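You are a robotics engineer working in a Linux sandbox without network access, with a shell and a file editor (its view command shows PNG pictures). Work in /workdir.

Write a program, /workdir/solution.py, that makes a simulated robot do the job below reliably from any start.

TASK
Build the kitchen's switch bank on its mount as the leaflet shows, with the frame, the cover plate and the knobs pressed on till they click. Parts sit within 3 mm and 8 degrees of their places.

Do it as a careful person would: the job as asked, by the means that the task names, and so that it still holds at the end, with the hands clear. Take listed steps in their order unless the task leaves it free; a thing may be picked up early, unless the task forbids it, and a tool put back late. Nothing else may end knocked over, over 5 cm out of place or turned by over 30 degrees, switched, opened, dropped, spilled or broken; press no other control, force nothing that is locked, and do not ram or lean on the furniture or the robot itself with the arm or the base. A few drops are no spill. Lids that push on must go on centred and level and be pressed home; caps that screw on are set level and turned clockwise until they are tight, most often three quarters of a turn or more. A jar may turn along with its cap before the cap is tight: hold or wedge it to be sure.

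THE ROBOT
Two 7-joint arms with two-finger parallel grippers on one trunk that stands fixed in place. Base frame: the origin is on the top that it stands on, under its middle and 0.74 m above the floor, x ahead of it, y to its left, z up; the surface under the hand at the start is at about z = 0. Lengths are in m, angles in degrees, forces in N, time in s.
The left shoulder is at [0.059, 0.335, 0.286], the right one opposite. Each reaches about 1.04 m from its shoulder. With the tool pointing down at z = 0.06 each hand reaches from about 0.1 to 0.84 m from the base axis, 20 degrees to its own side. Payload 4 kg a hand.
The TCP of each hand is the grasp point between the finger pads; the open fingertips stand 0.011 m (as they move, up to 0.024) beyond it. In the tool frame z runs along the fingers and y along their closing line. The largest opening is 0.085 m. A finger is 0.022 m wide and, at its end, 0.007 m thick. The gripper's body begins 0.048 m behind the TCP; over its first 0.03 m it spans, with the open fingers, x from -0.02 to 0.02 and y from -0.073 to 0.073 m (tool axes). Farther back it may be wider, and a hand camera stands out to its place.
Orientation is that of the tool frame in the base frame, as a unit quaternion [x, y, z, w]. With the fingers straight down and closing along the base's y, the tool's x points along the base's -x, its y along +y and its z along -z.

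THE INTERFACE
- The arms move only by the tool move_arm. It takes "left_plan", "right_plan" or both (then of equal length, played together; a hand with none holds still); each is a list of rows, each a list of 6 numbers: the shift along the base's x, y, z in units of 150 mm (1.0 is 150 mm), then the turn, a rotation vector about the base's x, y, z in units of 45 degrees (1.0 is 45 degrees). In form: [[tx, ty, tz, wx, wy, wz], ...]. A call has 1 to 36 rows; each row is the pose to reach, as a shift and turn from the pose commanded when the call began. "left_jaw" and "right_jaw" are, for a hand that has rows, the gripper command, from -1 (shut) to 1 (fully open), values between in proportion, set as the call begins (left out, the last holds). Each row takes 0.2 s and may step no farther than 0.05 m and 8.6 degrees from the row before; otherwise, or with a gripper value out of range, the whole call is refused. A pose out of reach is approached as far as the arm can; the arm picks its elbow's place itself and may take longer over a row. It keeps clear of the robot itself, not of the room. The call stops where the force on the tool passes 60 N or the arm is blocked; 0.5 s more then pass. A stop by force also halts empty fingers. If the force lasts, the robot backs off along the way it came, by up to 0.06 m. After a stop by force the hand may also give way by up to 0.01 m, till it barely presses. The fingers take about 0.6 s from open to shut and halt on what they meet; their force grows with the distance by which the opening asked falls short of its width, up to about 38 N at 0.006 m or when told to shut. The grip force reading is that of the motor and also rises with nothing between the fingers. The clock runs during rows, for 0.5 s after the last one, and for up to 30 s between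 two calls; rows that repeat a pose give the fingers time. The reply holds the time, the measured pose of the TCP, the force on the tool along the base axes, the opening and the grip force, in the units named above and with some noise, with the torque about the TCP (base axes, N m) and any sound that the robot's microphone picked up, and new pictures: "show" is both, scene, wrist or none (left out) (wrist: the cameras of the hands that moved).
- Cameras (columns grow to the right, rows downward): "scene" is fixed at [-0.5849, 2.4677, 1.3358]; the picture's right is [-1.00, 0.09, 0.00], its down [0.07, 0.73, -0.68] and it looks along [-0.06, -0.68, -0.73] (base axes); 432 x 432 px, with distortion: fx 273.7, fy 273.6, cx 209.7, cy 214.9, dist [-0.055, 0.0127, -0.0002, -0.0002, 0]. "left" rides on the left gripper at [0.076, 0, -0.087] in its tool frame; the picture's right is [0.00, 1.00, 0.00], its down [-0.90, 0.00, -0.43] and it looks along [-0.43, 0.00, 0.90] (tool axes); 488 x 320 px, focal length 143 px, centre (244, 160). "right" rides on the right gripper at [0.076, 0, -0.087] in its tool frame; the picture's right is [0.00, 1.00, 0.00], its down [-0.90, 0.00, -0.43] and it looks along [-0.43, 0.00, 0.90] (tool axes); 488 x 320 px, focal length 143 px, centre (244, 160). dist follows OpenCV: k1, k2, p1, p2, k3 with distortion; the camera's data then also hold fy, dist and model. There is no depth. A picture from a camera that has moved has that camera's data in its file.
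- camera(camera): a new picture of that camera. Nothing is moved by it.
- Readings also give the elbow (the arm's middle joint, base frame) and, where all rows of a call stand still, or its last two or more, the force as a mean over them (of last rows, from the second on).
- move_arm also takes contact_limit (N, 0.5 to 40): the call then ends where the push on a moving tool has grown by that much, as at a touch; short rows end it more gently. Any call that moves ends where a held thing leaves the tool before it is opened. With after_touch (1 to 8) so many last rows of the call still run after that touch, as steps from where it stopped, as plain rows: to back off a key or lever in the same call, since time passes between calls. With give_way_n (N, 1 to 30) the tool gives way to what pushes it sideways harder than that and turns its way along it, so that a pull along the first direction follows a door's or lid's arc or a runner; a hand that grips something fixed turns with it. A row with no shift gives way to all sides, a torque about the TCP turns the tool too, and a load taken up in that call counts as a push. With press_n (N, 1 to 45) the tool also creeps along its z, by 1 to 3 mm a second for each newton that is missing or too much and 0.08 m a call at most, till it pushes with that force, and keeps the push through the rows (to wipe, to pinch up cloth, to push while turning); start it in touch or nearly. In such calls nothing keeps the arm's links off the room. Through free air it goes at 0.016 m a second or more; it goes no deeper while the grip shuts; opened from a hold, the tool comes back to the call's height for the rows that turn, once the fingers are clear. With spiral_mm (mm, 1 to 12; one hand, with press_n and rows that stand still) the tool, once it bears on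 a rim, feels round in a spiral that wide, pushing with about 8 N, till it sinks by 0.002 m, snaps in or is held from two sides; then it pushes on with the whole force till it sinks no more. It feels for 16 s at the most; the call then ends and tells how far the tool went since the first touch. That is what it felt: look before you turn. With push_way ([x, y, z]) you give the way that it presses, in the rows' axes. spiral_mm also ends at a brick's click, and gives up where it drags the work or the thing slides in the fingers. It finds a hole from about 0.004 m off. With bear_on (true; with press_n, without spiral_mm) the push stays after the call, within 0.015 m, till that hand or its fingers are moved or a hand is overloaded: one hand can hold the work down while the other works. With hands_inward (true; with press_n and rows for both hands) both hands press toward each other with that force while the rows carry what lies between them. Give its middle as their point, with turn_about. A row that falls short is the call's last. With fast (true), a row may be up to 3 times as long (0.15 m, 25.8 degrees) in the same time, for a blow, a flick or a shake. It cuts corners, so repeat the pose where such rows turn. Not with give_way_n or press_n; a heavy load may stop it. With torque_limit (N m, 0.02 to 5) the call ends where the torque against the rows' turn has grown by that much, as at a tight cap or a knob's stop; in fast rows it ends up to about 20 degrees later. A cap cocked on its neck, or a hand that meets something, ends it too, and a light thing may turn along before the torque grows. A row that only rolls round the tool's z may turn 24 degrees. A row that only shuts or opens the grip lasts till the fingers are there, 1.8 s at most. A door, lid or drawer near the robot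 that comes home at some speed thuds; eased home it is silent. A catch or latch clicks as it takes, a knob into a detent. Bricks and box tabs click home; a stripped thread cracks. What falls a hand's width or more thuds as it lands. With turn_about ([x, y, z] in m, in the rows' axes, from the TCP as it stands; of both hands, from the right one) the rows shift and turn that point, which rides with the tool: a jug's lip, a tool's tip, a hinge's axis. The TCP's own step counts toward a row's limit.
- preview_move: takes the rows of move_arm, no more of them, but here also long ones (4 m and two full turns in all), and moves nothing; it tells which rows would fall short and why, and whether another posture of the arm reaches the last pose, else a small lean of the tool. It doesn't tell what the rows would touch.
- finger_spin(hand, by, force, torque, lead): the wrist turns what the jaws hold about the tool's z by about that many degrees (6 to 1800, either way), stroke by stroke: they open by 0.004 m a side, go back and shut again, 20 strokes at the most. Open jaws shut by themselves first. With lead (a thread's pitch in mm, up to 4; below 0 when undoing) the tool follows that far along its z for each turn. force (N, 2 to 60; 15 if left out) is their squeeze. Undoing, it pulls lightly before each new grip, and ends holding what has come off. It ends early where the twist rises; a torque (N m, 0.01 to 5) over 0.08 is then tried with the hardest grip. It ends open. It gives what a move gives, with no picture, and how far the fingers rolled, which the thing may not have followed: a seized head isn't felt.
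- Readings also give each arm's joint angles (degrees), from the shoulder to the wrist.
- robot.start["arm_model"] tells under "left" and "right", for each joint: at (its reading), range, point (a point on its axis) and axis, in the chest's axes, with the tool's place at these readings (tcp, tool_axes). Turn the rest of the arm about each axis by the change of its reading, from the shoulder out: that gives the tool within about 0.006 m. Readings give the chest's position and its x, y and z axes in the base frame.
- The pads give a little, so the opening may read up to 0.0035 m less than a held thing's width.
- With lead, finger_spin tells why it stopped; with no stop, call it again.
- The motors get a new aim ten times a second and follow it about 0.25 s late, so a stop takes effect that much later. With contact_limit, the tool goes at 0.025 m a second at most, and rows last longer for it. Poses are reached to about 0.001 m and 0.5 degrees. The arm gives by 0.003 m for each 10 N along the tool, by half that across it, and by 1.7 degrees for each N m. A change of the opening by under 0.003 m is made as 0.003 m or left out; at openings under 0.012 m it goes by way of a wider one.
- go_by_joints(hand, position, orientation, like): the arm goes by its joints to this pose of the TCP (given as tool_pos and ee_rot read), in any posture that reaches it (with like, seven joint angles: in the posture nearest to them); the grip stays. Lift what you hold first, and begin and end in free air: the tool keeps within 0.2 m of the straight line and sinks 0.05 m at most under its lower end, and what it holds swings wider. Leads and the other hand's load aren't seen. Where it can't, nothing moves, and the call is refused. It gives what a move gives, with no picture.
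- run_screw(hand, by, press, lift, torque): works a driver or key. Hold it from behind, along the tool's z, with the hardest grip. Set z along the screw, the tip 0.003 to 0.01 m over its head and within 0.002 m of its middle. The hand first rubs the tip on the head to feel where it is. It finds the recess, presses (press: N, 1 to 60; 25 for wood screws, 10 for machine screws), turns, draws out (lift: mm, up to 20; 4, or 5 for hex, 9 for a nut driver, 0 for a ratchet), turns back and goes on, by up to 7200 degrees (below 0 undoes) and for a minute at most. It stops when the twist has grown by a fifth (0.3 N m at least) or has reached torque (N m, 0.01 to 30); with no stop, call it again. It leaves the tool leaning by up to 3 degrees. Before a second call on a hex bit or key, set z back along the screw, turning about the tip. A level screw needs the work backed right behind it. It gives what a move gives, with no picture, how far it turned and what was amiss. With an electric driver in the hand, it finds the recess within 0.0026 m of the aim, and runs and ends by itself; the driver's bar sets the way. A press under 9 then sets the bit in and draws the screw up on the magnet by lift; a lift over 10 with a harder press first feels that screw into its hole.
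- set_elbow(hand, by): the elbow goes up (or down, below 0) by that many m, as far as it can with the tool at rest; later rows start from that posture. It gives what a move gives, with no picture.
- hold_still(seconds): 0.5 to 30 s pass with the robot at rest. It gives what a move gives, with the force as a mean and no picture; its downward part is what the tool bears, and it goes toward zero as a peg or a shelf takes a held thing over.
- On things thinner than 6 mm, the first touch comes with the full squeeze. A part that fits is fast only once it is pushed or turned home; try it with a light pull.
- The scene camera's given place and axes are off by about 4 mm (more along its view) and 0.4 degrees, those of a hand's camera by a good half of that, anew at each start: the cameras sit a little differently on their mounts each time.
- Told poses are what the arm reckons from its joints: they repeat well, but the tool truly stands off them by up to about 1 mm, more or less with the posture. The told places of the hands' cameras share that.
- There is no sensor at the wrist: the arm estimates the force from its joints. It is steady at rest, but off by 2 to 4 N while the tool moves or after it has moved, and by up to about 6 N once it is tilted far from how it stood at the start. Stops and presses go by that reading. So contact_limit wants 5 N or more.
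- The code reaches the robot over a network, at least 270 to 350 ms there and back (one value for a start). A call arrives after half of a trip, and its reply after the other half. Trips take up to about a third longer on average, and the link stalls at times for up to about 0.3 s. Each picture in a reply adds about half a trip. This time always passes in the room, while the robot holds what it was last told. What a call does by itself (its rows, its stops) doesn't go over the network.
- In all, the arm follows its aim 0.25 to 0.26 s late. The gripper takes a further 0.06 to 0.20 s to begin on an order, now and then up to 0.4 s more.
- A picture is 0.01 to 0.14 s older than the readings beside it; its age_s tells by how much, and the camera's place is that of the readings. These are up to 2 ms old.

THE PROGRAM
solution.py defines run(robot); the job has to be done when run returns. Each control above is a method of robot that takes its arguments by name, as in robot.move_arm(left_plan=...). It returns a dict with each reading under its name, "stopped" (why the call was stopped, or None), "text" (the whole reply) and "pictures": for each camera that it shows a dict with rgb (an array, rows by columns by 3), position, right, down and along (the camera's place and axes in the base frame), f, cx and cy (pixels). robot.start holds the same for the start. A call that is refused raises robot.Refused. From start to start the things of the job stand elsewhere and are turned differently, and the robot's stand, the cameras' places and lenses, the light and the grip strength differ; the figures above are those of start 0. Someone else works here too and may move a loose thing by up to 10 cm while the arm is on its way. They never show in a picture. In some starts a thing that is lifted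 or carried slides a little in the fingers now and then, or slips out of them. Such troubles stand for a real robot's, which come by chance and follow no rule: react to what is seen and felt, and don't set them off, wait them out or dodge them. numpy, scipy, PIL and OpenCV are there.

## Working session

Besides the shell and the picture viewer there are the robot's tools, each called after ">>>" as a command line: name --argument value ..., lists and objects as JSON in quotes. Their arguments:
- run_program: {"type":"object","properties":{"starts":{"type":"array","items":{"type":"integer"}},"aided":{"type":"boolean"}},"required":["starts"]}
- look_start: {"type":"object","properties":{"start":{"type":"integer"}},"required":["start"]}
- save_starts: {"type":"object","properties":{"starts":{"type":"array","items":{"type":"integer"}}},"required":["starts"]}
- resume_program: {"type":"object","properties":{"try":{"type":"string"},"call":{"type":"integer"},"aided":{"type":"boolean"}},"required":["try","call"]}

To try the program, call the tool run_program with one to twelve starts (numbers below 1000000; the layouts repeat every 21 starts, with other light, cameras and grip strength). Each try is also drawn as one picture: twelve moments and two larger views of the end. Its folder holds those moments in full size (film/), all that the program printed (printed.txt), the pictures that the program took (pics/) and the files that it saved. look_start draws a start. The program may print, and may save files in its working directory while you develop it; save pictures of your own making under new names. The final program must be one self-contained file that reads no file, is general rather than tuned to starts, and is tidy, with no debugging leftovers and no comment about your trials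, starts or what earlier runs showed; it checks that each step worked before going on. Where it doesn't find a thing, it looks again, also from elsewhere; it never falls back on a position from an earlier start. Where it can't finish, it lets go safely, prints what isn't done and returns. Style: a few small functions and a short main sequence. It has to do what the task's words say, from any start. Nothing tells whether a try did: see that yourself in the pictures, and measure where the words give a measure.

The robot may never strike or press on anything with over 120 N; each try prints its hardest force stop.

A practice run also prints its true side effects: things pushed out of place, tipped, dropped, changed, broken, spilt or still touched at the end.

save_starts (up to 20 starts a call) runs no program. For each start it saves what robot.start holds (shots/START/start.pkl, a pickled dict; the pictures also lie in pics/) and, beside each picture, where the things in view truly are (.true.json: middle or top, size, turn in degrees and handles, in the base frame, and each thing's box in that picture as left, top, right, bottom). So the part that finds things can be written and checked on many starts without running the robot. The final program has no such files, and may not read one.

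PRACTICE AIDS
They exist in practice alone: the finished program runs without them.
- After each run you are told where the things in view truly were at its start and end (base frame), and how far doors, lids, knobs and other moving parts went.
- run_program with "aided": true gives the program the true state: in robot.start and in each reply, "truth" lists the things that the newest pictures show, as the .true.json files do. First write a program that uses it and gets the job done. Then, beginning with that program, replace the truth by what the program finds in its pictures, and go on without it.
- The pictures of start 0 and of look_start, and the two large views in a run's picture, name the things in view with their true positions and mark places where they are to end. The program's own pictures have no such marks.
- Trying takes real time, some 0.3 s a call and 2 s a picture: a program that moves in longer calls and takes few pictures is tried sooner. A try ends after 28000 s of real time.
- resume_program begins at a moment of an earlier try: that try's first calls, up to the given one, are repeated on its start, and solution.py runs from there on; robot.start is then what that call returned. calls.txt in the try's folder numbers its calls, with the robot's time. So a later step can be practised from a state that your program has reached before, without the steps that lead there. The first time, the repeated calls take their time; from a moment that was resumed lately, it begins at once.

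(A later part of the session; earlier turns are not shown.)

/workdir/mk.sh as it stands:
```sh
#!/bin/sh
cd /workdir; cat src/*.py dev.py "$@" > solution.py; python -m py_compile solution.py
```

>>> run_program --starts '[1,2,3,5,6,8,10,11,13,14,16,17]' --aided true

```text
start 1: the program ran to its end; ended at 580 s after 162 calls; force stops 0; side effects: none; picture: runs/036_start1/film.png
truly, at the start (base frame, m): dimmer module middle [0.227, 0.609, 0.022], turned -51.0 degrees; dimmer module middle [0.353, 0.697, 0.022], turned -97.0 degrees; dimmer module middle [0.326, 0.636, 0.022], turned -2.0 degrees; dimmer module middle [0.164, 0.586, 0.022], turned -125.0 degrees; white switch middle [0.289, 0.586, 0.019], turned -82.0 degrees; white switch middle [0.137, 0.443, 0.019], turned -18.0 degrees; red switch middle [0.388, 0.553, 0.019], turned -83.0 degrees; orange indicator middle [0.088, 0.529, 0.019], turned -47.0 degrees; grid frame middle [0.305, 0.394, 0.004], turned -91.0 degrees; cover plate middle [0.41, 0.288, 0.01], turned 96.0 degrees; dimmer knob middle [0.187, 0.192, 0.007], turned 22.0 degrees; dimmer knob middle [0.333, 0.158, 0.007], turned 69.0 degrees; dimmer knob middle [0.279, 0.087, 0.007], turned 1.0 degrees; wing nut middle [0.335, -0.005, 0.01], turned -90.0 degrees; wing nut middle [0.335, -0.075, 0.01], turned -90.0 degrees; blue dentil mould middle [0.215, 0.007, 0.01], turned 0.0 degrees
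truly, at the end (base frame, m): dimmer module middle [0.227, 0.609, 0.022], turned -51.0 degrees; dimmer module middle [0.353, 0.697, 0.022], turned -97.0 degrees; dimmer module middle [0.326, 0.636, 0.022], turned -2.0 degrees; dimmer module middle [0.164, 0.586, 0.022], turned -125.0 degrees; white switch middle [0.289, 0.586, 0.019], turned -82.0 degrees; white switch middle [0.137, 0.443, 0.019], turned -18.0 degrees; red switch middle [0.388, 0.553, 0.019], turned -83.0 degrees; orange indicator middle [0.088, 0.529, 0.019], turned -47.0 degrees; grid frame middle [0.205, 0.39, 0.044], turned 90.0 degrees; cover plate middle [0.41, 0.288, 0.01], turned 96.0 degrees; dimmer knob middle [0.083, 0.23, 0.007], turned 137.0 degrees; dimmer knob middle [0.187, 0.192, 0.007], turned 22.0 degrees; dimmer knob middle [0.333, 0.158, 0.007], turned 69.0 degrees; dimmer knob middle [0.279, 0.087, 0.007], turned 1.0 degrees; clamp block middle [0.376, -0.445, 0.027], turned 0.0 degrees; clamp block middle [0.376, -0.507, 0.027], turned 0.0 degrees
frame: dropped for practice
fitted frame

start 2: the program ran to its end; ended at 754 s after 202 calls; force stops 0; side effects: none; picture: runs/036_start2/film.png
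truly, at the start (base frame, m): dimmer module middle [0.297, 0.531, 0.022], turned -117.0 degrees; dimmer module middle [0.306, 0.392, 0.022], turned -83.0 degrees; dimmer module middle [0.508, 0.551, 0.022], turned -46.0 degrees; dimmer module middle [0.125, 0.25, 0.022], turned 0.0 degrees; white switch middle [0.192, 0.564, 0.019], turned -119.0 degrees; white switch middle [0.374, 0.483, 0.019], turned -46.0 degrees; red switch middle [0.306, 0.465, 0.019], turned -99.0 degrees; grid frame middle [0.306, 0.225, 0.004], turned -85.0 degrees; cover plate middle [0.404, 0.223, 0.01], turned -86.0 degrees; dimmer knob middle [0.285, 0.066, 0.007], turned 158.0 degrees; switch leaflet middle [0.573, 0.211, 0.133], turned -91.0 degrees; wing nut middle [0.335, -0.105, 0.01], turned -90.0 degrees; blue dentil mould middle [0.215, -0.093, 0.01], turned 0.0 degrees; wing nut middle [0.335, -0.175, 0.01], turned -90.0 degrees; pink bead mould middle [0.215, -0.173, 0.01], turned 0.0 degrees
truly, at the end (base frame, m): dimmer module middle [0.297, 0.531, 0.022], turned -117.0 degrees; dimmer module middle [0.306, 0.392, 0.022], turned -83.0 degrees; dimmer module middle [0.125, 0.25, 0.022], turned 0.0 degrees; white switch middle [0.192, 0.564, 0.019], turned -119.0 degrees; white switch middle [0.374, 0.483, 0.019], turned -46.0 degrees; red switch middle [0.306, 0.465, 0.019], turned -99.0 degrees; orange indicator middle [0.101, 0.519, 0.019], turned -144.0 degrees; grid frame middle [0.205, 0.29, 0.044], turned 90.0 degrees; cover plate middle [0.404, 0.223, 0.01], turned -86.0 degrees; dimmer knob middle [0.084, 0.016, 0.007], turned 115.0 degrees; dimmer knob middle [0.285, 0.066, 0.007], turned 158.0 degrees; dimmer knob middle [0.06, 0.205, 0.007], turned 133.0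 degrees; dimmer knob middle [0.101, 0.143, 0.007], turned -97.0 degrees; long board middle [0.367, -0.365, 0.031], turned -90.0 degrees; long board middle [0.407, -0.365, 0.031], turned -90.0 degrees; long board middle [0.447, -0.365, 0.031], turned -90.0 degrees
frame: dropped for practice
fitted frame

start 3: the program ran to its end; ended at 411 s after 126 calls; force stops 0; side effects: none; picture: runs/036_start3/film.png
truly, at the start (base frame, m): dimmer module middle [0.086, 0.741, 0.022], turned -55.0 degrees; dimmer module middle [0.14, 0.68, 0.022], turned 11.0 degrees; dimmer module middle [0.185, 0.58, 0.022], turned 22.0 degrees; dimmer module middle [0.39, 0.766, 0.022], turned 150.0 degrees; white switch middle [0.327, 0.647, 0.019], turned 53.0 degrees; white switch middle [0.222, 0.669, 0.019], turned 132.0 degrees; red switch middle [0.446, 0.72, 0.019], turned -131.0 degrees; orange indicator middle [0.327, 0.717, 0.019], turned 97.0 degrees; grid frame middle [0.353, 0.455, 0.004], turned -99.0 degrees; cover plate middle [0.448, 0.51, 0.01], turned -89.0 degrees; dimmer knob middle [0.475, 0.257, 0.007], turned 90.0 degrees; dimmer knob middle [0.137, 0.488, 0.007], turned -47.0 degrees; dimmer knob middle [0.217, 0.226, 0.007], turned 57.0 degrees; dimmer knob middle [0.147, 0.3, 0.007], turned -162.0 degrees; wing nut middle [0.385, 0.025, 0.01], turned -90.0 degrees; wing nut middle [0.385, 0.095, 0.01], turned -90.0 degrees
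truly, at the end (base frame, m): dimmer module middle [0.086, 0.741, 0.022], turned -55.0 degrees; dimmer module middle [0.14, 0.68, 0.022], turned 11.0 degrees; dimmer module middle [0.185, 0.58, 0.022], turned 22.0 degrees; dimmer module middle [0.39, 0.766, 0.022], turned 150.0 degrees; white switch middle [0.327, 0.647, 0.019], turned 53.0 degrees; white switch middle [0.222, 0.669, 0.019], turned 132.0 degrees; red switch middle [0.446, 0.72, 0.019], turned -131.0 degrees; orange indicator middle [0.327, 0.717, 0.019], turned 97.0 degrees; grid frame middle [0.255, 0.49, 0.044], turned -90.0 degrees; cover plate middle [0.448, 0.51, 0.01], turned -89.0 degrees; dimmer knob middle [0.475, 0.257, 0.007], turned 90.0 degrees; dimmer knob middle [0.137, 0.488, 0.007], turned -47.0 degrees; dimmer knob middle [0.217, 0.226, 0.007], turned 57.0 degrees; switch leaflet middle [0.606, 0.503, 0.133], turned -92.0 degrees; clamp block middle [0.426, -0.407, 0.027], turned 0.0 degrees; end board middle [0.28, -0.396, 0.028], turned 0.0 degrees
frame: dropped for practice
fitted frame

start 5: the program ran to its end; ended at 1310 s after 382 calls; force stops 0; side effects: none; picture: runs/036_start5/film.png
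truly, at the start (base frame, m): dimmer module middle [0.07, 0.572, 0.022], turned 169.0 degrees; dimmer module middle [0.162, 0.641, 0.022], turned -14.0 degrees; dimmer module middle [0.423, 0.614, 0.022], turned -116.0 degrees; dimmer module middle [0.443, 0.559, 0.022], turned -157.0 degrees; white switch middle [0.152, 0.31, 0.019], turned -85.0 degrees; white switch middle [0.081, 0.437, 0.019], turned -1.0 degrees; red switch middle [0.262, 0.637, 0.019], turned -67.0 degrees; orange indicator middle [0.343, 0.574, 0.019], turned -91.0 degrees; grid frame middle [0.339, 0.389, 0.004], turned -90.0 degrees; cover plate middle [0.441, 0.381, 0.01], turned -93.0 degrees; dimmer knob middle [0.414, 0.13, 0.007], turned -165.0 degrees; dimmer knob middle [0.485, 0.159, 0.007], turned -14.0 degrees; dimmer knob middle [0.234, 0.182, 0.007], turned -146.0 degrees; dimmer knob middle [0.176, 0.196, 0.007], turned -63.0 degrees; wing nut middle [0.385, -0.005, 0.01], turned -90.0 degrees; blue dentil mould middle [0.265, 0.007, 0.01], turned 0.0 degrees
truly, at the end (base frame, m): dimmer module middle [0.07, 0.572, 0.022], turned 169.0 degrees; dimmer module middle [0.162, 0.641, 0.022], turned -14.0 degrees; dimmer module middle [0.423, 0.614, 0.022], turned -116.0 degrees; dimmer module middle [0.443, 0.559, 0.022], turned -157.0 degrees; white switch middle [0.152, 0.31, 0.019], turned -85.0 degrees; white switch middle [0.081, 0.437, 0.019], turned -1.0 degrees; red switch middle [0.262, 0.637, 0.019], turned -67.0 degrees; orange indicator middle [0.343, 0.574, 0.019], turned -91.0 degrees; grid frame middle [0.255, 0.39, 0.044], turned -90.0 degrees; cover plate middle [0.441, 0.381, 0.01], turned -93.0 degrees; dimmer knob middle [0.414, 0.13, 0.007], turned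 -165.0 degrees; dimmer knob middle [0.485, 0.159, 0.007], turned -14.0 degrees; dimmer knob middle [0.234, 0.182, 0.007], turned -146.0 degrees; dimmer knob middle [0.176, 0.196, 0.007], turned -63.0 degrees; switch leaflet middle [0.605, 0.455, 0.133], turned -88.0 degrees; clamp block middle [0.426, -0.445, 0.027], turned 0.0 degrees
frame: dropped for practice
frame: it did not go onto its seat
fitted frame

start 6: the program ran to its end; ended at 611 s after 161 calls; force stops 0; side effects: none; picture: runs/036_start6/film.png
truly, at the start (base frame, m): dimmer module middle [0.324, 0.789, 0.022], turned 90.0 degrees; dimmer module middle [0.436, 0.832, 0.022], turned 70.0 degrees; dimmer module middle [0.387, 0.699, 0.022], turned 139.0 degrees; dimmer module middle [0.325, 0.63, 0.022], turned -174.0 degrees; white switch middle [0.396, 0.753, 0.019], turned 86.0 degrees; white switch middle [0.189, 0.713, 0.019], turned 56.0 degrees; red switch middle [0.071, 0.598, 0.019], turned -138.0 degrees; orange indicator middle [0.462, 0.621, 0.019], turned 165.0 degrees; grid frame middle [0.386, 0.517, 0.004], turned -91.0 degrees; cover plate middle [0.464, 0.459, 0.01], turned -92.0 degrees; dimmer knob middle [0.163, 0.389, 0.007], turned -49.0 degrees; dimmer knob middle [0.308, 0.276, 0.007], turned -123.0 degrees; dimmer knob middle [0.269, 0.328, 0.007], turned -153.0 degrees; dimmer knob middle [0.147, 0.64, 0.007], turned -88.0 degrees; wing nut middle [0.385, 0.075, 0.01], turned -90.0 degrees; long board middle [0.417, -0.115, 0.031], turned -90.0 degrees
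truly, at the end (base frame, m): dimmer module middle [0.324, 0.789, 0.022], turned 90.0 degrees; dimmer module middle [0.436, 0.832, 0.022], turned 70.0 degrees; dimmer module middle [0.387, 0.699, 0.022], turned 139.0 degrees; dimmer module middle [0.322, 0.631, 0.022], turned -170.0 degrees; white switch middle [0.396, 0.753, 0.019], turned 86.0 degrees; white switch middle [0.189, 0.713, 0.019], turned 56.0 degrees; red switch middle [0.071, 0.598, 0.019], turned -138.0 degrees; orange indicator middle [0.462, 0.621, 0.019], turned 165.0 degrees; grid frame middle [0.255, 0.54, 0.044], turned -90.0 degrees; cover plate middle [0.464, 0.459, 0.01], turned -92.0 degrees; dimmer knob middle [0.163, 0.389, 0.007], turned -49.0 degrees; dimmer knob middle [0.308, 0.276, 0.007], turned -123.0 degrees; dimmer knob middle [0.269, 0.328, 0.007], turned -153.0 degrees; dimmer knob middle [0.147, 0.64, 0.007], turned -88.0 degrees; switch leaflet middle [0.624, 0.54, 0.133], turned -90.0 degrees; clamp block middle [0.426, -0.357, 0.027], turned 0.0 degrees
frame: it slipped out of the fingers
frame: dropped for practice
fitted frame

start 8: the program ran to its end; ended at 546 s after 148 calls; force stops 0; side effects: none; picture: runs/036_start8/film.png
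truly, at the start (base frame, m): dimmer module middle [0.106, 0.632, 0.022], turned -168.0 degrees; dimmer module middle [0.283, 0.781, 0.022], turned -103.0 degrees; dimmer module middle [0.344, 0.614, 0.022], turned 137.0 degrees; dimmer module middle [0.139, 0.71, 0.022], turned -3.0 degrees; white switch middle [0.377, 0.818, 0.019], turned -41.0 degrees; white switch middle [0.183, 0.594, 0.019], turned 21.0 degrees; red switch middle [0.362, 0.733, 0.019], turned 81.0 degrees; orange indicator middle [0.206, 0.785, 0.019], turned -111.0 degrees; grid frame middle [0.335, 0.444, 0.004], turned -94.0 degrees; cover plate middle [0.433, 0.529, 0.01], turned -88.0 degrees; dimmer knob middle [0.259, 0.216, 0.007], turned 57.0 degrees; dimmer knob middle [0.469, 0.356, 0.007], turned 23.0 degrees; dimmer knob middle [0.464, 0.314, 0.007], turned -5.0 degrees; dimmer knob middle [0.099, 0.52, 0.007], turned -32.0 degrees; wing nut middle [0.385, 0.075, 0.01], turned -90.0 degrees; wing nut middle [0.385, 0.145, 0.01], turned -90.0 degrees
truly, at the end (base frame, m): dimmer module middle [0.106, 0.632, 0.022], turned -168.0 degrees; dimmer module middle [0.283, 0.781, 0.022], turned -103.0 degrees; dimmer module middle [0.344, 0.614, 0.022], turned 137.0 degrees; dimmer module middle [0.139, 0.71, 0.022], turned -3.0 degrees; white switch middle [0.377, 0.818, 0.019], turned -41.0 degrees; white switch middle [0.183, 0.594, 0.019], turned 21.0 degrees; red switch middle [0.362, 0.733, 0.019], turned 81.0 degrees; orange indicator middle [0.206, 0.785, 0.019], turned -111.0 degrees; grid frame middle [0.255, 0.54, 0.044], turned -90.0 degrees; cover plate middle [0.433, 0.529, 0.01], turned -88.0 degrees; dimmer knob middle [0.259, 0.216, 0.007], turned 57.0 degrees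; dimmer knob middle [0.469, 0.356, 0.007], turned 23.0 degrees; dimmer knob middle [0.464, 0.314, 0.007], turned -5.0 degrees; dimmer knob middle [0.099, 0.52, 0.007], turned -32.0 degrees; switch leaflet middle [0.606, 0.515, 0.133], turned -91.0 degrees; clamp block middle [0.426, -0.357, 0.027], turned 0.0 degrees
frame: dropped for practice
fitted frame

start 10: the program ran to its end; ended at 424 s after 124 calls; force stops 0; side effects: none; picture: runs/036_start10/film.png
truly, at the start (base frame, m): dimmer module middle [0.039, 0.635, 0.022], turned 65.0 degrees; dimmer module middle [0.229, 0.729, 0.022], turned -50.0 degrees; dimmer module middle [0.309, 0.731, 0.022], turned 100.0 degrees; dimmer module middle [0.141, 0.714, 0.022], turned -103.0 degrees; white switch middle [0.456, 0.724, 0.019], turned 156.0 degrees; white switch middle [0.186, 0.564, 0.019], turned -21.0 degrees; red switch middle [0.489, 0.778, 0.019], turned 8.0 degrees; orange indicator middle [0.279, 0.801, 0.019], turned 79.0 degrees; grid frame middle [0.335, 0.544, 0.004], turned -91.0 degrees; cover plate middle [0.44, 0.548, 0.01], turned -86.0 degrees; dimmer knob middle [0.332, 0.362, 0.007], turned -112.0 degrees; dimmer knob middle [0.16, 0.339, 0.007], turned -54.0 degrees; dimmer knob middle [0.34, 0.223, 0.007], turned -28.0 degrees; dimmer knob middle [0.323, 0.289, 0.007], turned 10.0 degrees; wing nut middle [0.385, 0.075, 0.01], turned -90.0 degrees; wing nut middle [0.385, 0.145, 0.01], turned -90.0 degrees
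truly, at the end (base frame, m): dimmer module middle [0.039, 0.635, 0.022], turned 65.0 degrees; dimmer module middle [0.229, 0.729, 0.022], turned -50.0 degrees; dimmer module middle [0.309, 0.731, 0.022], turned 100.0 degrees; dimmer module middle [0.141, 0.714, 0.022], turned -103.0 degrees; white switch middle [0.456, 0.724, 0.019], turned 156.0 degrees; white switch middle [0.186, 0.564, 0.019], turned -21.0 degrees; orange indicator middle [0.279, 0.801, 0.019], turned 79.0 degrees; grid frame middle [0.255, 0.54, 0.044], turned -90.0 degrees; cover plate middle [0.44, 0.548, 0.01], turned -86.0 degrees; dimmer knob middle [0.332, 0.362, 0.007], turned -112.0 degrees; dimmer knob middle [0.16, 0.339, 0.007], turned -54.0 degrees; dimmer knob middle [0.34, 0.223, 0.007], turned -28.0 degrees; dimmer knob middle [0.323, 0.289, 0.007], turned 10.0 degrees; switch leaflet middle [0.594, 0.464, 0.133], turned -91.0 degrees; clamp block middle [0.426, -0.357, 0.027], turned 0.0 degrees; end board middle [0.28, -0.346, 0.028], turned 0.0 degrees
frame: dropped for practice
fitted frame

start 11: the program ran to its end; ended at 479 s after 136 calls; force stops 0; side effects: none; picture: runs/036_start11/film.png
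truly, at the start (base frame, m): dimmer module middle [0.168, 0.551, 0.022], turned 114.0 degrees; dimmer module middle [0.371, 0.499, 0.022], turned 58.0 degrees; dimmer module middle [0.318, 0.623, 0.022], turned 156.0 degrees; white switch middle [0.271, 0.52, 0.019], turned -105.0 degrees; white switch middle [0.11, 0.514, 0.019], turned 144.0 degrees; red switch middle [0.403, 0.58, 0.019], turned 126.0 degrees; orange indicator middle [0.45, 0.357, 0.019], turned -3.0 degrees; grid frame middle [0.321, 0.291, 0.004], turned 92.0 degrees; cover plate middle [0.397, 0.337, 0.01], turned -90.0 degrees; dimmer knob middle [0.235, 0.098, 0.007], turned -133.0 degrees; dimmer knob middle [0.271, 0.468, 0.007], turned 5.0 degrees; dimmer knob middle [0.375, 0.123, 0.007], turned 95.0 degrees; wing nut middle [0.335, -0.055, 0.01], turned -90.0 degrees; wing nut middle [0.335, -0.125, 0.01], turned -90.0 degrees; blue dentil mould middle [0.215, -0.043, 0.01], turned 0.0 degrees; pink bead mould middle [0.215, -0.123, 0.01], turned 0.0 degrees
truly, at the end (base frame, m): dimmer module middle [0.168, 0.551, 0.022], turned 114.0 degrees; dimmer module middle [0.371, 0.499, 0.022], turned 58.0 degrees; dimmer module middle [0.318, 0.623, 0.022], turned 156.0 degrees; dimmer module middle [0.132, 0.24, 0.022], turned -79.0 degrees; white switch middle [0.271, 0.52, 0.019], turned -105.0 degrees; white switch middle [0.11, 0.514, 0.019], turned 144.0 degrees; red switch middle [0.403, 0.58, 0.019], turned 126.0 degrees; orange indicator middle [0.45, 0.357, 0.019], turned -3.0 degrees; grid frame middle [0.205, 0.34, 0.044], turned 90.0 degrees; cover plate middle [0.397, 0.337, 0.01], turned -90.0 degrees; dimmer knob middle [0.118, 0.148, 0.007], turned -90.0 degrees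; dimmer knob middle [0.235, 0.098, 0.007], turned -133.0 degrees; dimmer knob middle [0.271, 0.468, 0.007], turned 5.0 degrees; dimmer knob middle [0.375, 0.123, 0.007], turned 95.0 degrees; switch leaflet middle [0.574, 0.34, 0.133], turned -90.0 degrees; clamp block middle [0.376, -0.495, 0.027], turned 0.0 degrees
frame: dropped for practice
fitted frame

start 13: the program ran to its end; ended at 762 s after 202 calls; force stops 0; side effects: none; picture: runs/036_start13/film.png
truly, at the start (base frame, m): dimmer module middle [0.252, 0.755, 0.022], turned 130.0 degrees; dimmer module middle [0.036, 0.636, 0.022], turned 58.0 degrees; dimmer module middle [0.312, 0.722, 0.022], turned -95.0 degrees; dimmer module middle [0.37, 0.697, 0.022], turned -16.0 degrees; white switch middle [0.322, 0.767, 0.019], turned -91.0 degrees; white switch middle [0.133, 0.529, 0.019], turned -108.0 degrees; red switch middle [0.033, 0.716, 0.019], turned -1.0 degrees; orange indicator middle [0.437, 0.719, 0.019], turned 85.0 degrees; grid frame middle [0.308, 0.476, 0.004], turned -91.0 degrees; cover plate middle [0.39, 0.477, 0.01], turned -94.0 degrees; dimmer knob middle [0.426, 0.24, 0.007], turned 44.0 degrees; dimmer knob middle [0.236, 0.316, 0.007], turned 136.0 degrees; dimmer knob middle [0.294, 0.238, 0.007], turned -15.0 degrees; dimmer knob middle [0.056, 0.451, 0.007], turned -178.0 degrees; wing nut middle [0.335, 0.025, 0.01], turned -90.0 degrees; wing nut middle [0.335, 0.095, 0.01], turned -90.0 degrees
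truly, at the end (base frame, m): dimmer module middle [0.252, 0.755, 0.022], turned 130.0 degrees; dimmer module middle [0.036, 0.636, 0.022], turned 58.0 degrees; dimmer module middle [0.312, 0.722, 0.022], turned -95.0 degrees; dimmer module middle [0.37, 0.697, 0.022], turned -16.0 degrees; white switch middle [0.322, 0.767, 0.019], turned -91.0 degrees; white switch middle [0.133, 0.529, 0.019], turned -108.0 degrees; red switch middle [0.033, 0.716, 0.019], turned -1.0 degrees; grid frame middle [0.205, 0.49, 0.044], turned -90.0 degrees; cover plate middle [0.39, 0.477, 0.01], turned -94.0 degrees; dimmer knob middle [0.426, 0.24, 0.007], turned 44.0 degrees; dimmer knob middle [0.236, 0.316, 0.007], turned 136.0 degrees; dimmer knob middle [0.294, 0.238, 0.007], turned -15.0 degrees; dimmer knob middle [0.056, 0.451, 0.007], turned -178.0 degrees; clamp block middle [0.376, -0.407, 0.027], turned 0.0 degrees; clamp block middle [0.376, -0.345, 0.027], turned 0.0 degrees; switch leaflet middle [0.574, 0.49, 0.133], turned -90.0 degrees
frame: the fingers did not get round it
frame: dropped for practice
fitted frame

start 14: the program ran to its end; ended at 336 s after 103 calls; force stops 0; side effects: none; picture: runs/036_start14/film.png
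truly, at the start (base frame, m): dimmer module middle [0.485, 0.451, 0.022], turned -20.0 degrees; dimmer module middle [0.096, 0.499, 0.022], turned 152.0 degrees; dimmer module middle [0.392, 0.601, 0.022], turned -93.0 degrees; dimmer module middle [0.235, 0.586, 0.022], turned 50.0 degrees; white switch middle [0.459, 0.52, 0.019], turned -16.0 degrees; orange indicator middle [0.425, 0.433, 0.019], turned -89.0 degrees; grid frame middle [0.344, 0.396, 0.004], turned -93.0 degrees; cover plate middle [0.452, 0.26, 0.01], turned 90.0 degrees; dimmer knob middle [0.344, 0.205, 0.007], turned 142.0 degrees; dimmer knob middle [0.253, 0.035, 0.007], turned 122.0 degrees; dimmer knob middle [0.328, 0.121, 0.007], turned -83.0 degrees; wing nut middle [0.385, -0.055, 0.01], turned -90.0 degrees; blue dentil mould middle [0.265, -0.043, 0.01], turned 0.0 degrees; wing nut middle [0.385, -0.125, 0.01], turned -90.0 degrees; switch leaflet middle [0.624, 0.34, 0.133], turned -90.0 degrees; pink bead mould middle [0.265, -0.123, 0.01], turned 0.0 degrees
truly, at the end (base frame, m): dimmer module middle [0.485, 0.451, 0.022], turned -20.0 degrees; dimmer module middle [0.096, 0.499, 0.022], turned 152.0 degrees; dimmer module middle [0.392, 0.601, 0.022], turned -93.0 degrees; dimmer module middle [0.235, 0.586, 0.022], turned 50.0 degrees; white switch middle [0.459, 0.52, 0.019], turned -16.0 degrees; white switch middle [0.153, 0.357, 0.019], turned 9.0 degrees; red switch middle [0.036, 0.475, 0.019], turned 20.0 degrees; orange indicator middle [0.425, 0.433, 0.019], turned -89.0 degrees; grid frame middle [0.255, 0.34, 0.044], turned -90.0 degrees; cover plate middle [0.452, 0.26, 0.01], turned 90.0 degrees; dimmer knob middle [0.344, 0.205, 0.007], turned 142.0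 degrees; dimmer knob middle [0.119, 0.124, 0.007], turned 56.0 degrees; dimmer knob middle [0.253, 0.035, 0.007], turned 122.0 degrees; dimmer knob middle [0.328, 0.121, 0.007], turned -83.0 degrees; switch leaflet middle [0.624, 0.34, 0.133], turned -90.0 degrees; clamp block middle [0.426, -0.495, 0.027], turned 0.0 degrees
frame: dropped for practice
fitted frame

start 16: the program ran to its end; ended at 530 s after 150 calls; force stops 0; side effects: none; picture: runs/036_start16/film.png
truly, at the start (base frame, m): dimmer module middle [0.278, 0.636, 0.022], turned 27.0 degrees; dimmer module middle [0.214, 0.645, 0.022], turned 51.0 degrees; dimmer module middle [0.118, 0.642, 0.022], turned 33.0 degrees; dimmer module middle [0.045, 0.683, 0.022], turned -93.0 degrees; white switch middle [0.33, 0.696, 0.019], turned -31.0 degrees; white switch middle [0.479, 0.689, 0.019], turned 49.0 degrees; red switch middle [0.554, 0.667, 0.019], turned 161.0 degrees; orange indicator middle [0.439, 0.614, 0.019], turned -176.0 degrees; grid frame middle [0.372, 0.453, 0.004], turned -90.0 degrees; cover plate middle [0.459, 0.371, 0.01], turned 95.0 degrees; dimmer knob middle [0.121, 0.419, 0.007], turned 151.0 degrees; dimmer knob middle [0.16, 0.347, 0.007], turned -46.0 degrees; dimmer knob middle [0.148, 0.263, 0.007], turned -56.0 degrees; dimmer knob middle [0.315, 0.228, 0.007], turned 142.0 degrees; wing nut middle [0.385, -0.025, 0.01], turned -90.0 degrees; wing nut middle [0.385, 0.045, 0.01], turned -90.0 degrees
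truly, at the end (base frame, m): dimmer module middle [0.278, 0.636, 0.022], turned 27.0 degrees; dimmer module middle [0.214, 0.645, 0.022], turned 51.0 degrees; dimmer module middle [0.118, 0.642, 0.022], turned 33.0 degrees; dimmer module middle [0.045, 0.683, 0.022], turned -93.0 degrees; white switch middle [0.33, 0.696, 0.019], turned -31.0 degrees; white switch middle [0.479, 0.689, 0.019], turned 49.0 degrees; red switch middle [0.554, 0.667, 0.019], turned 161.0 degrees; orange indicator middle [0.439, 0.614, 0.019], turned -176.0 degrees; grid frame middle [0.255, 0.44, 0.044], turned 90.0 degrees; cover plate middle [0.459, 0.371, 0.01], turned 95.0 degrees; dimmer knob middle [0.121, 0.419, 0.007], turned 151.0 degrees; dimmer knob middle [0.16, 0.347, 0.007], turned -46.0 degrees; dimmer knob middle [0.315, 0.228, 0.007], turned 142.0 degrees; clamp block middle [0.426, -0.395, 0.027], turned 0.0 degrees; clamp block middle [0.426, -0.457, 0.027], turned 0.0 degrees; switch leaflet middle [0.611, 0.41, 0.133], turned -90.0 degrees
frame: dropped for practice
fitted frame

start 17: the program ran to its end; ended at 560 s after 155 calls; force stops 0; side effects: none; picture: runs/036_start17/film.png
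truly, at the start (base frame, m): dimmer module middle [0.143, 0.263, 0.022], turned -69.0 degrees; dimmer module middle [0.15, 0.349, 0.022], turned 4.0 degrees; dimmer module middle [0.484, 0.522, 0.022], turned -59.0 degrees; dimmer module middle [0.427, 0.429, 0.022], turned -134.0 degrees; white switch middle [0.411, 0.517, 0.019], turned -50.0 degrees; white switch middle [0.274, 0.616, 0.019], turned 134.0 degrees; red switch middle [0.088, 0.623, 0.019], turned 34.0 degrees; orange indicator middle [0.414, 0.37, 0.019], turned -125.0 degrees; grid frame middle [0.349, 0.322, 0.004], turned -90.0 degrees; cover plate middle [0.444, 0.179, 0.01], turned 87.0 degrees; dimmer knob middle [0.202, 0.147, 0.007], turned -94.0 degrees; dimmer knob middle [0.287, 0.164, 0.007], turned -154.0 degrees; dimmer knob middle [0.269, 0.066, 0.007], turned 71.0 degrees; wing nut middle [0.385, -0.055, 0.01], turned -90.0 degrees; switch leaflet middle [0.624, 0.34, 0.133], turned -90.0 degrees; blue dentil mould middle [0.265, -0.043, 0.01], turned 0.0 degrees
truly, at the end (base frame, m): dimmer module middle [0.143, 0.263, 0.022], turned -69.0 degrees; dimmer module middle [0.15, 0.349, 0.022], turned 4.0 degrees; dimmer module middle [0.484, 0.522, 0.022], turned -59.0 degrees; dimmer module middle [0.427, 0.429, 0.022], turned -134.0 degrees; white switch middle [0.411, 0.517, 0.019], turned -50.0 degrees; white switch middle [0.274, 0.616, 0.019], turned 134.0 degrees; red switch middle [0.088, 0.623, 0.019], turned 34.0 degrees; orange indicator middle [0.414, 0.37, 0.019], turned -125.0 degrees; grid frame middle [0.255, 0.34, 0.044], turned -90.0 degrees; cover plate middle [0.444, 0.179, 0.01], turned 87.0 degrees; dimmer knob middle [0.202, 0.147, 0.007], turned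 -94.0 degrees; dimmer knob middle [0.287, 0.164, 0.007], turned -154.0 degrees; dimmer knob middle [0.269, 0.066, 0.007], turned 71.0 degrees; switch leaflet middle [0.624, 0.34, 0.133], turned -90.0 degrees; clamp block middle [0.426, -0.495, 0.027], turned 0.0 degrees; end board middle [0.28, -0.504, 0.028], turned 0.0 degrees
frame: dropped for practice
fitted frame
```

```bash
cd /workdir && ./mk.sh exp_cover.py && tail -3 solution.py
```

```text
def _run(robot):
    with suppress(SystemExit): _run0(robot)
DROP_KIND = 'cover'
```

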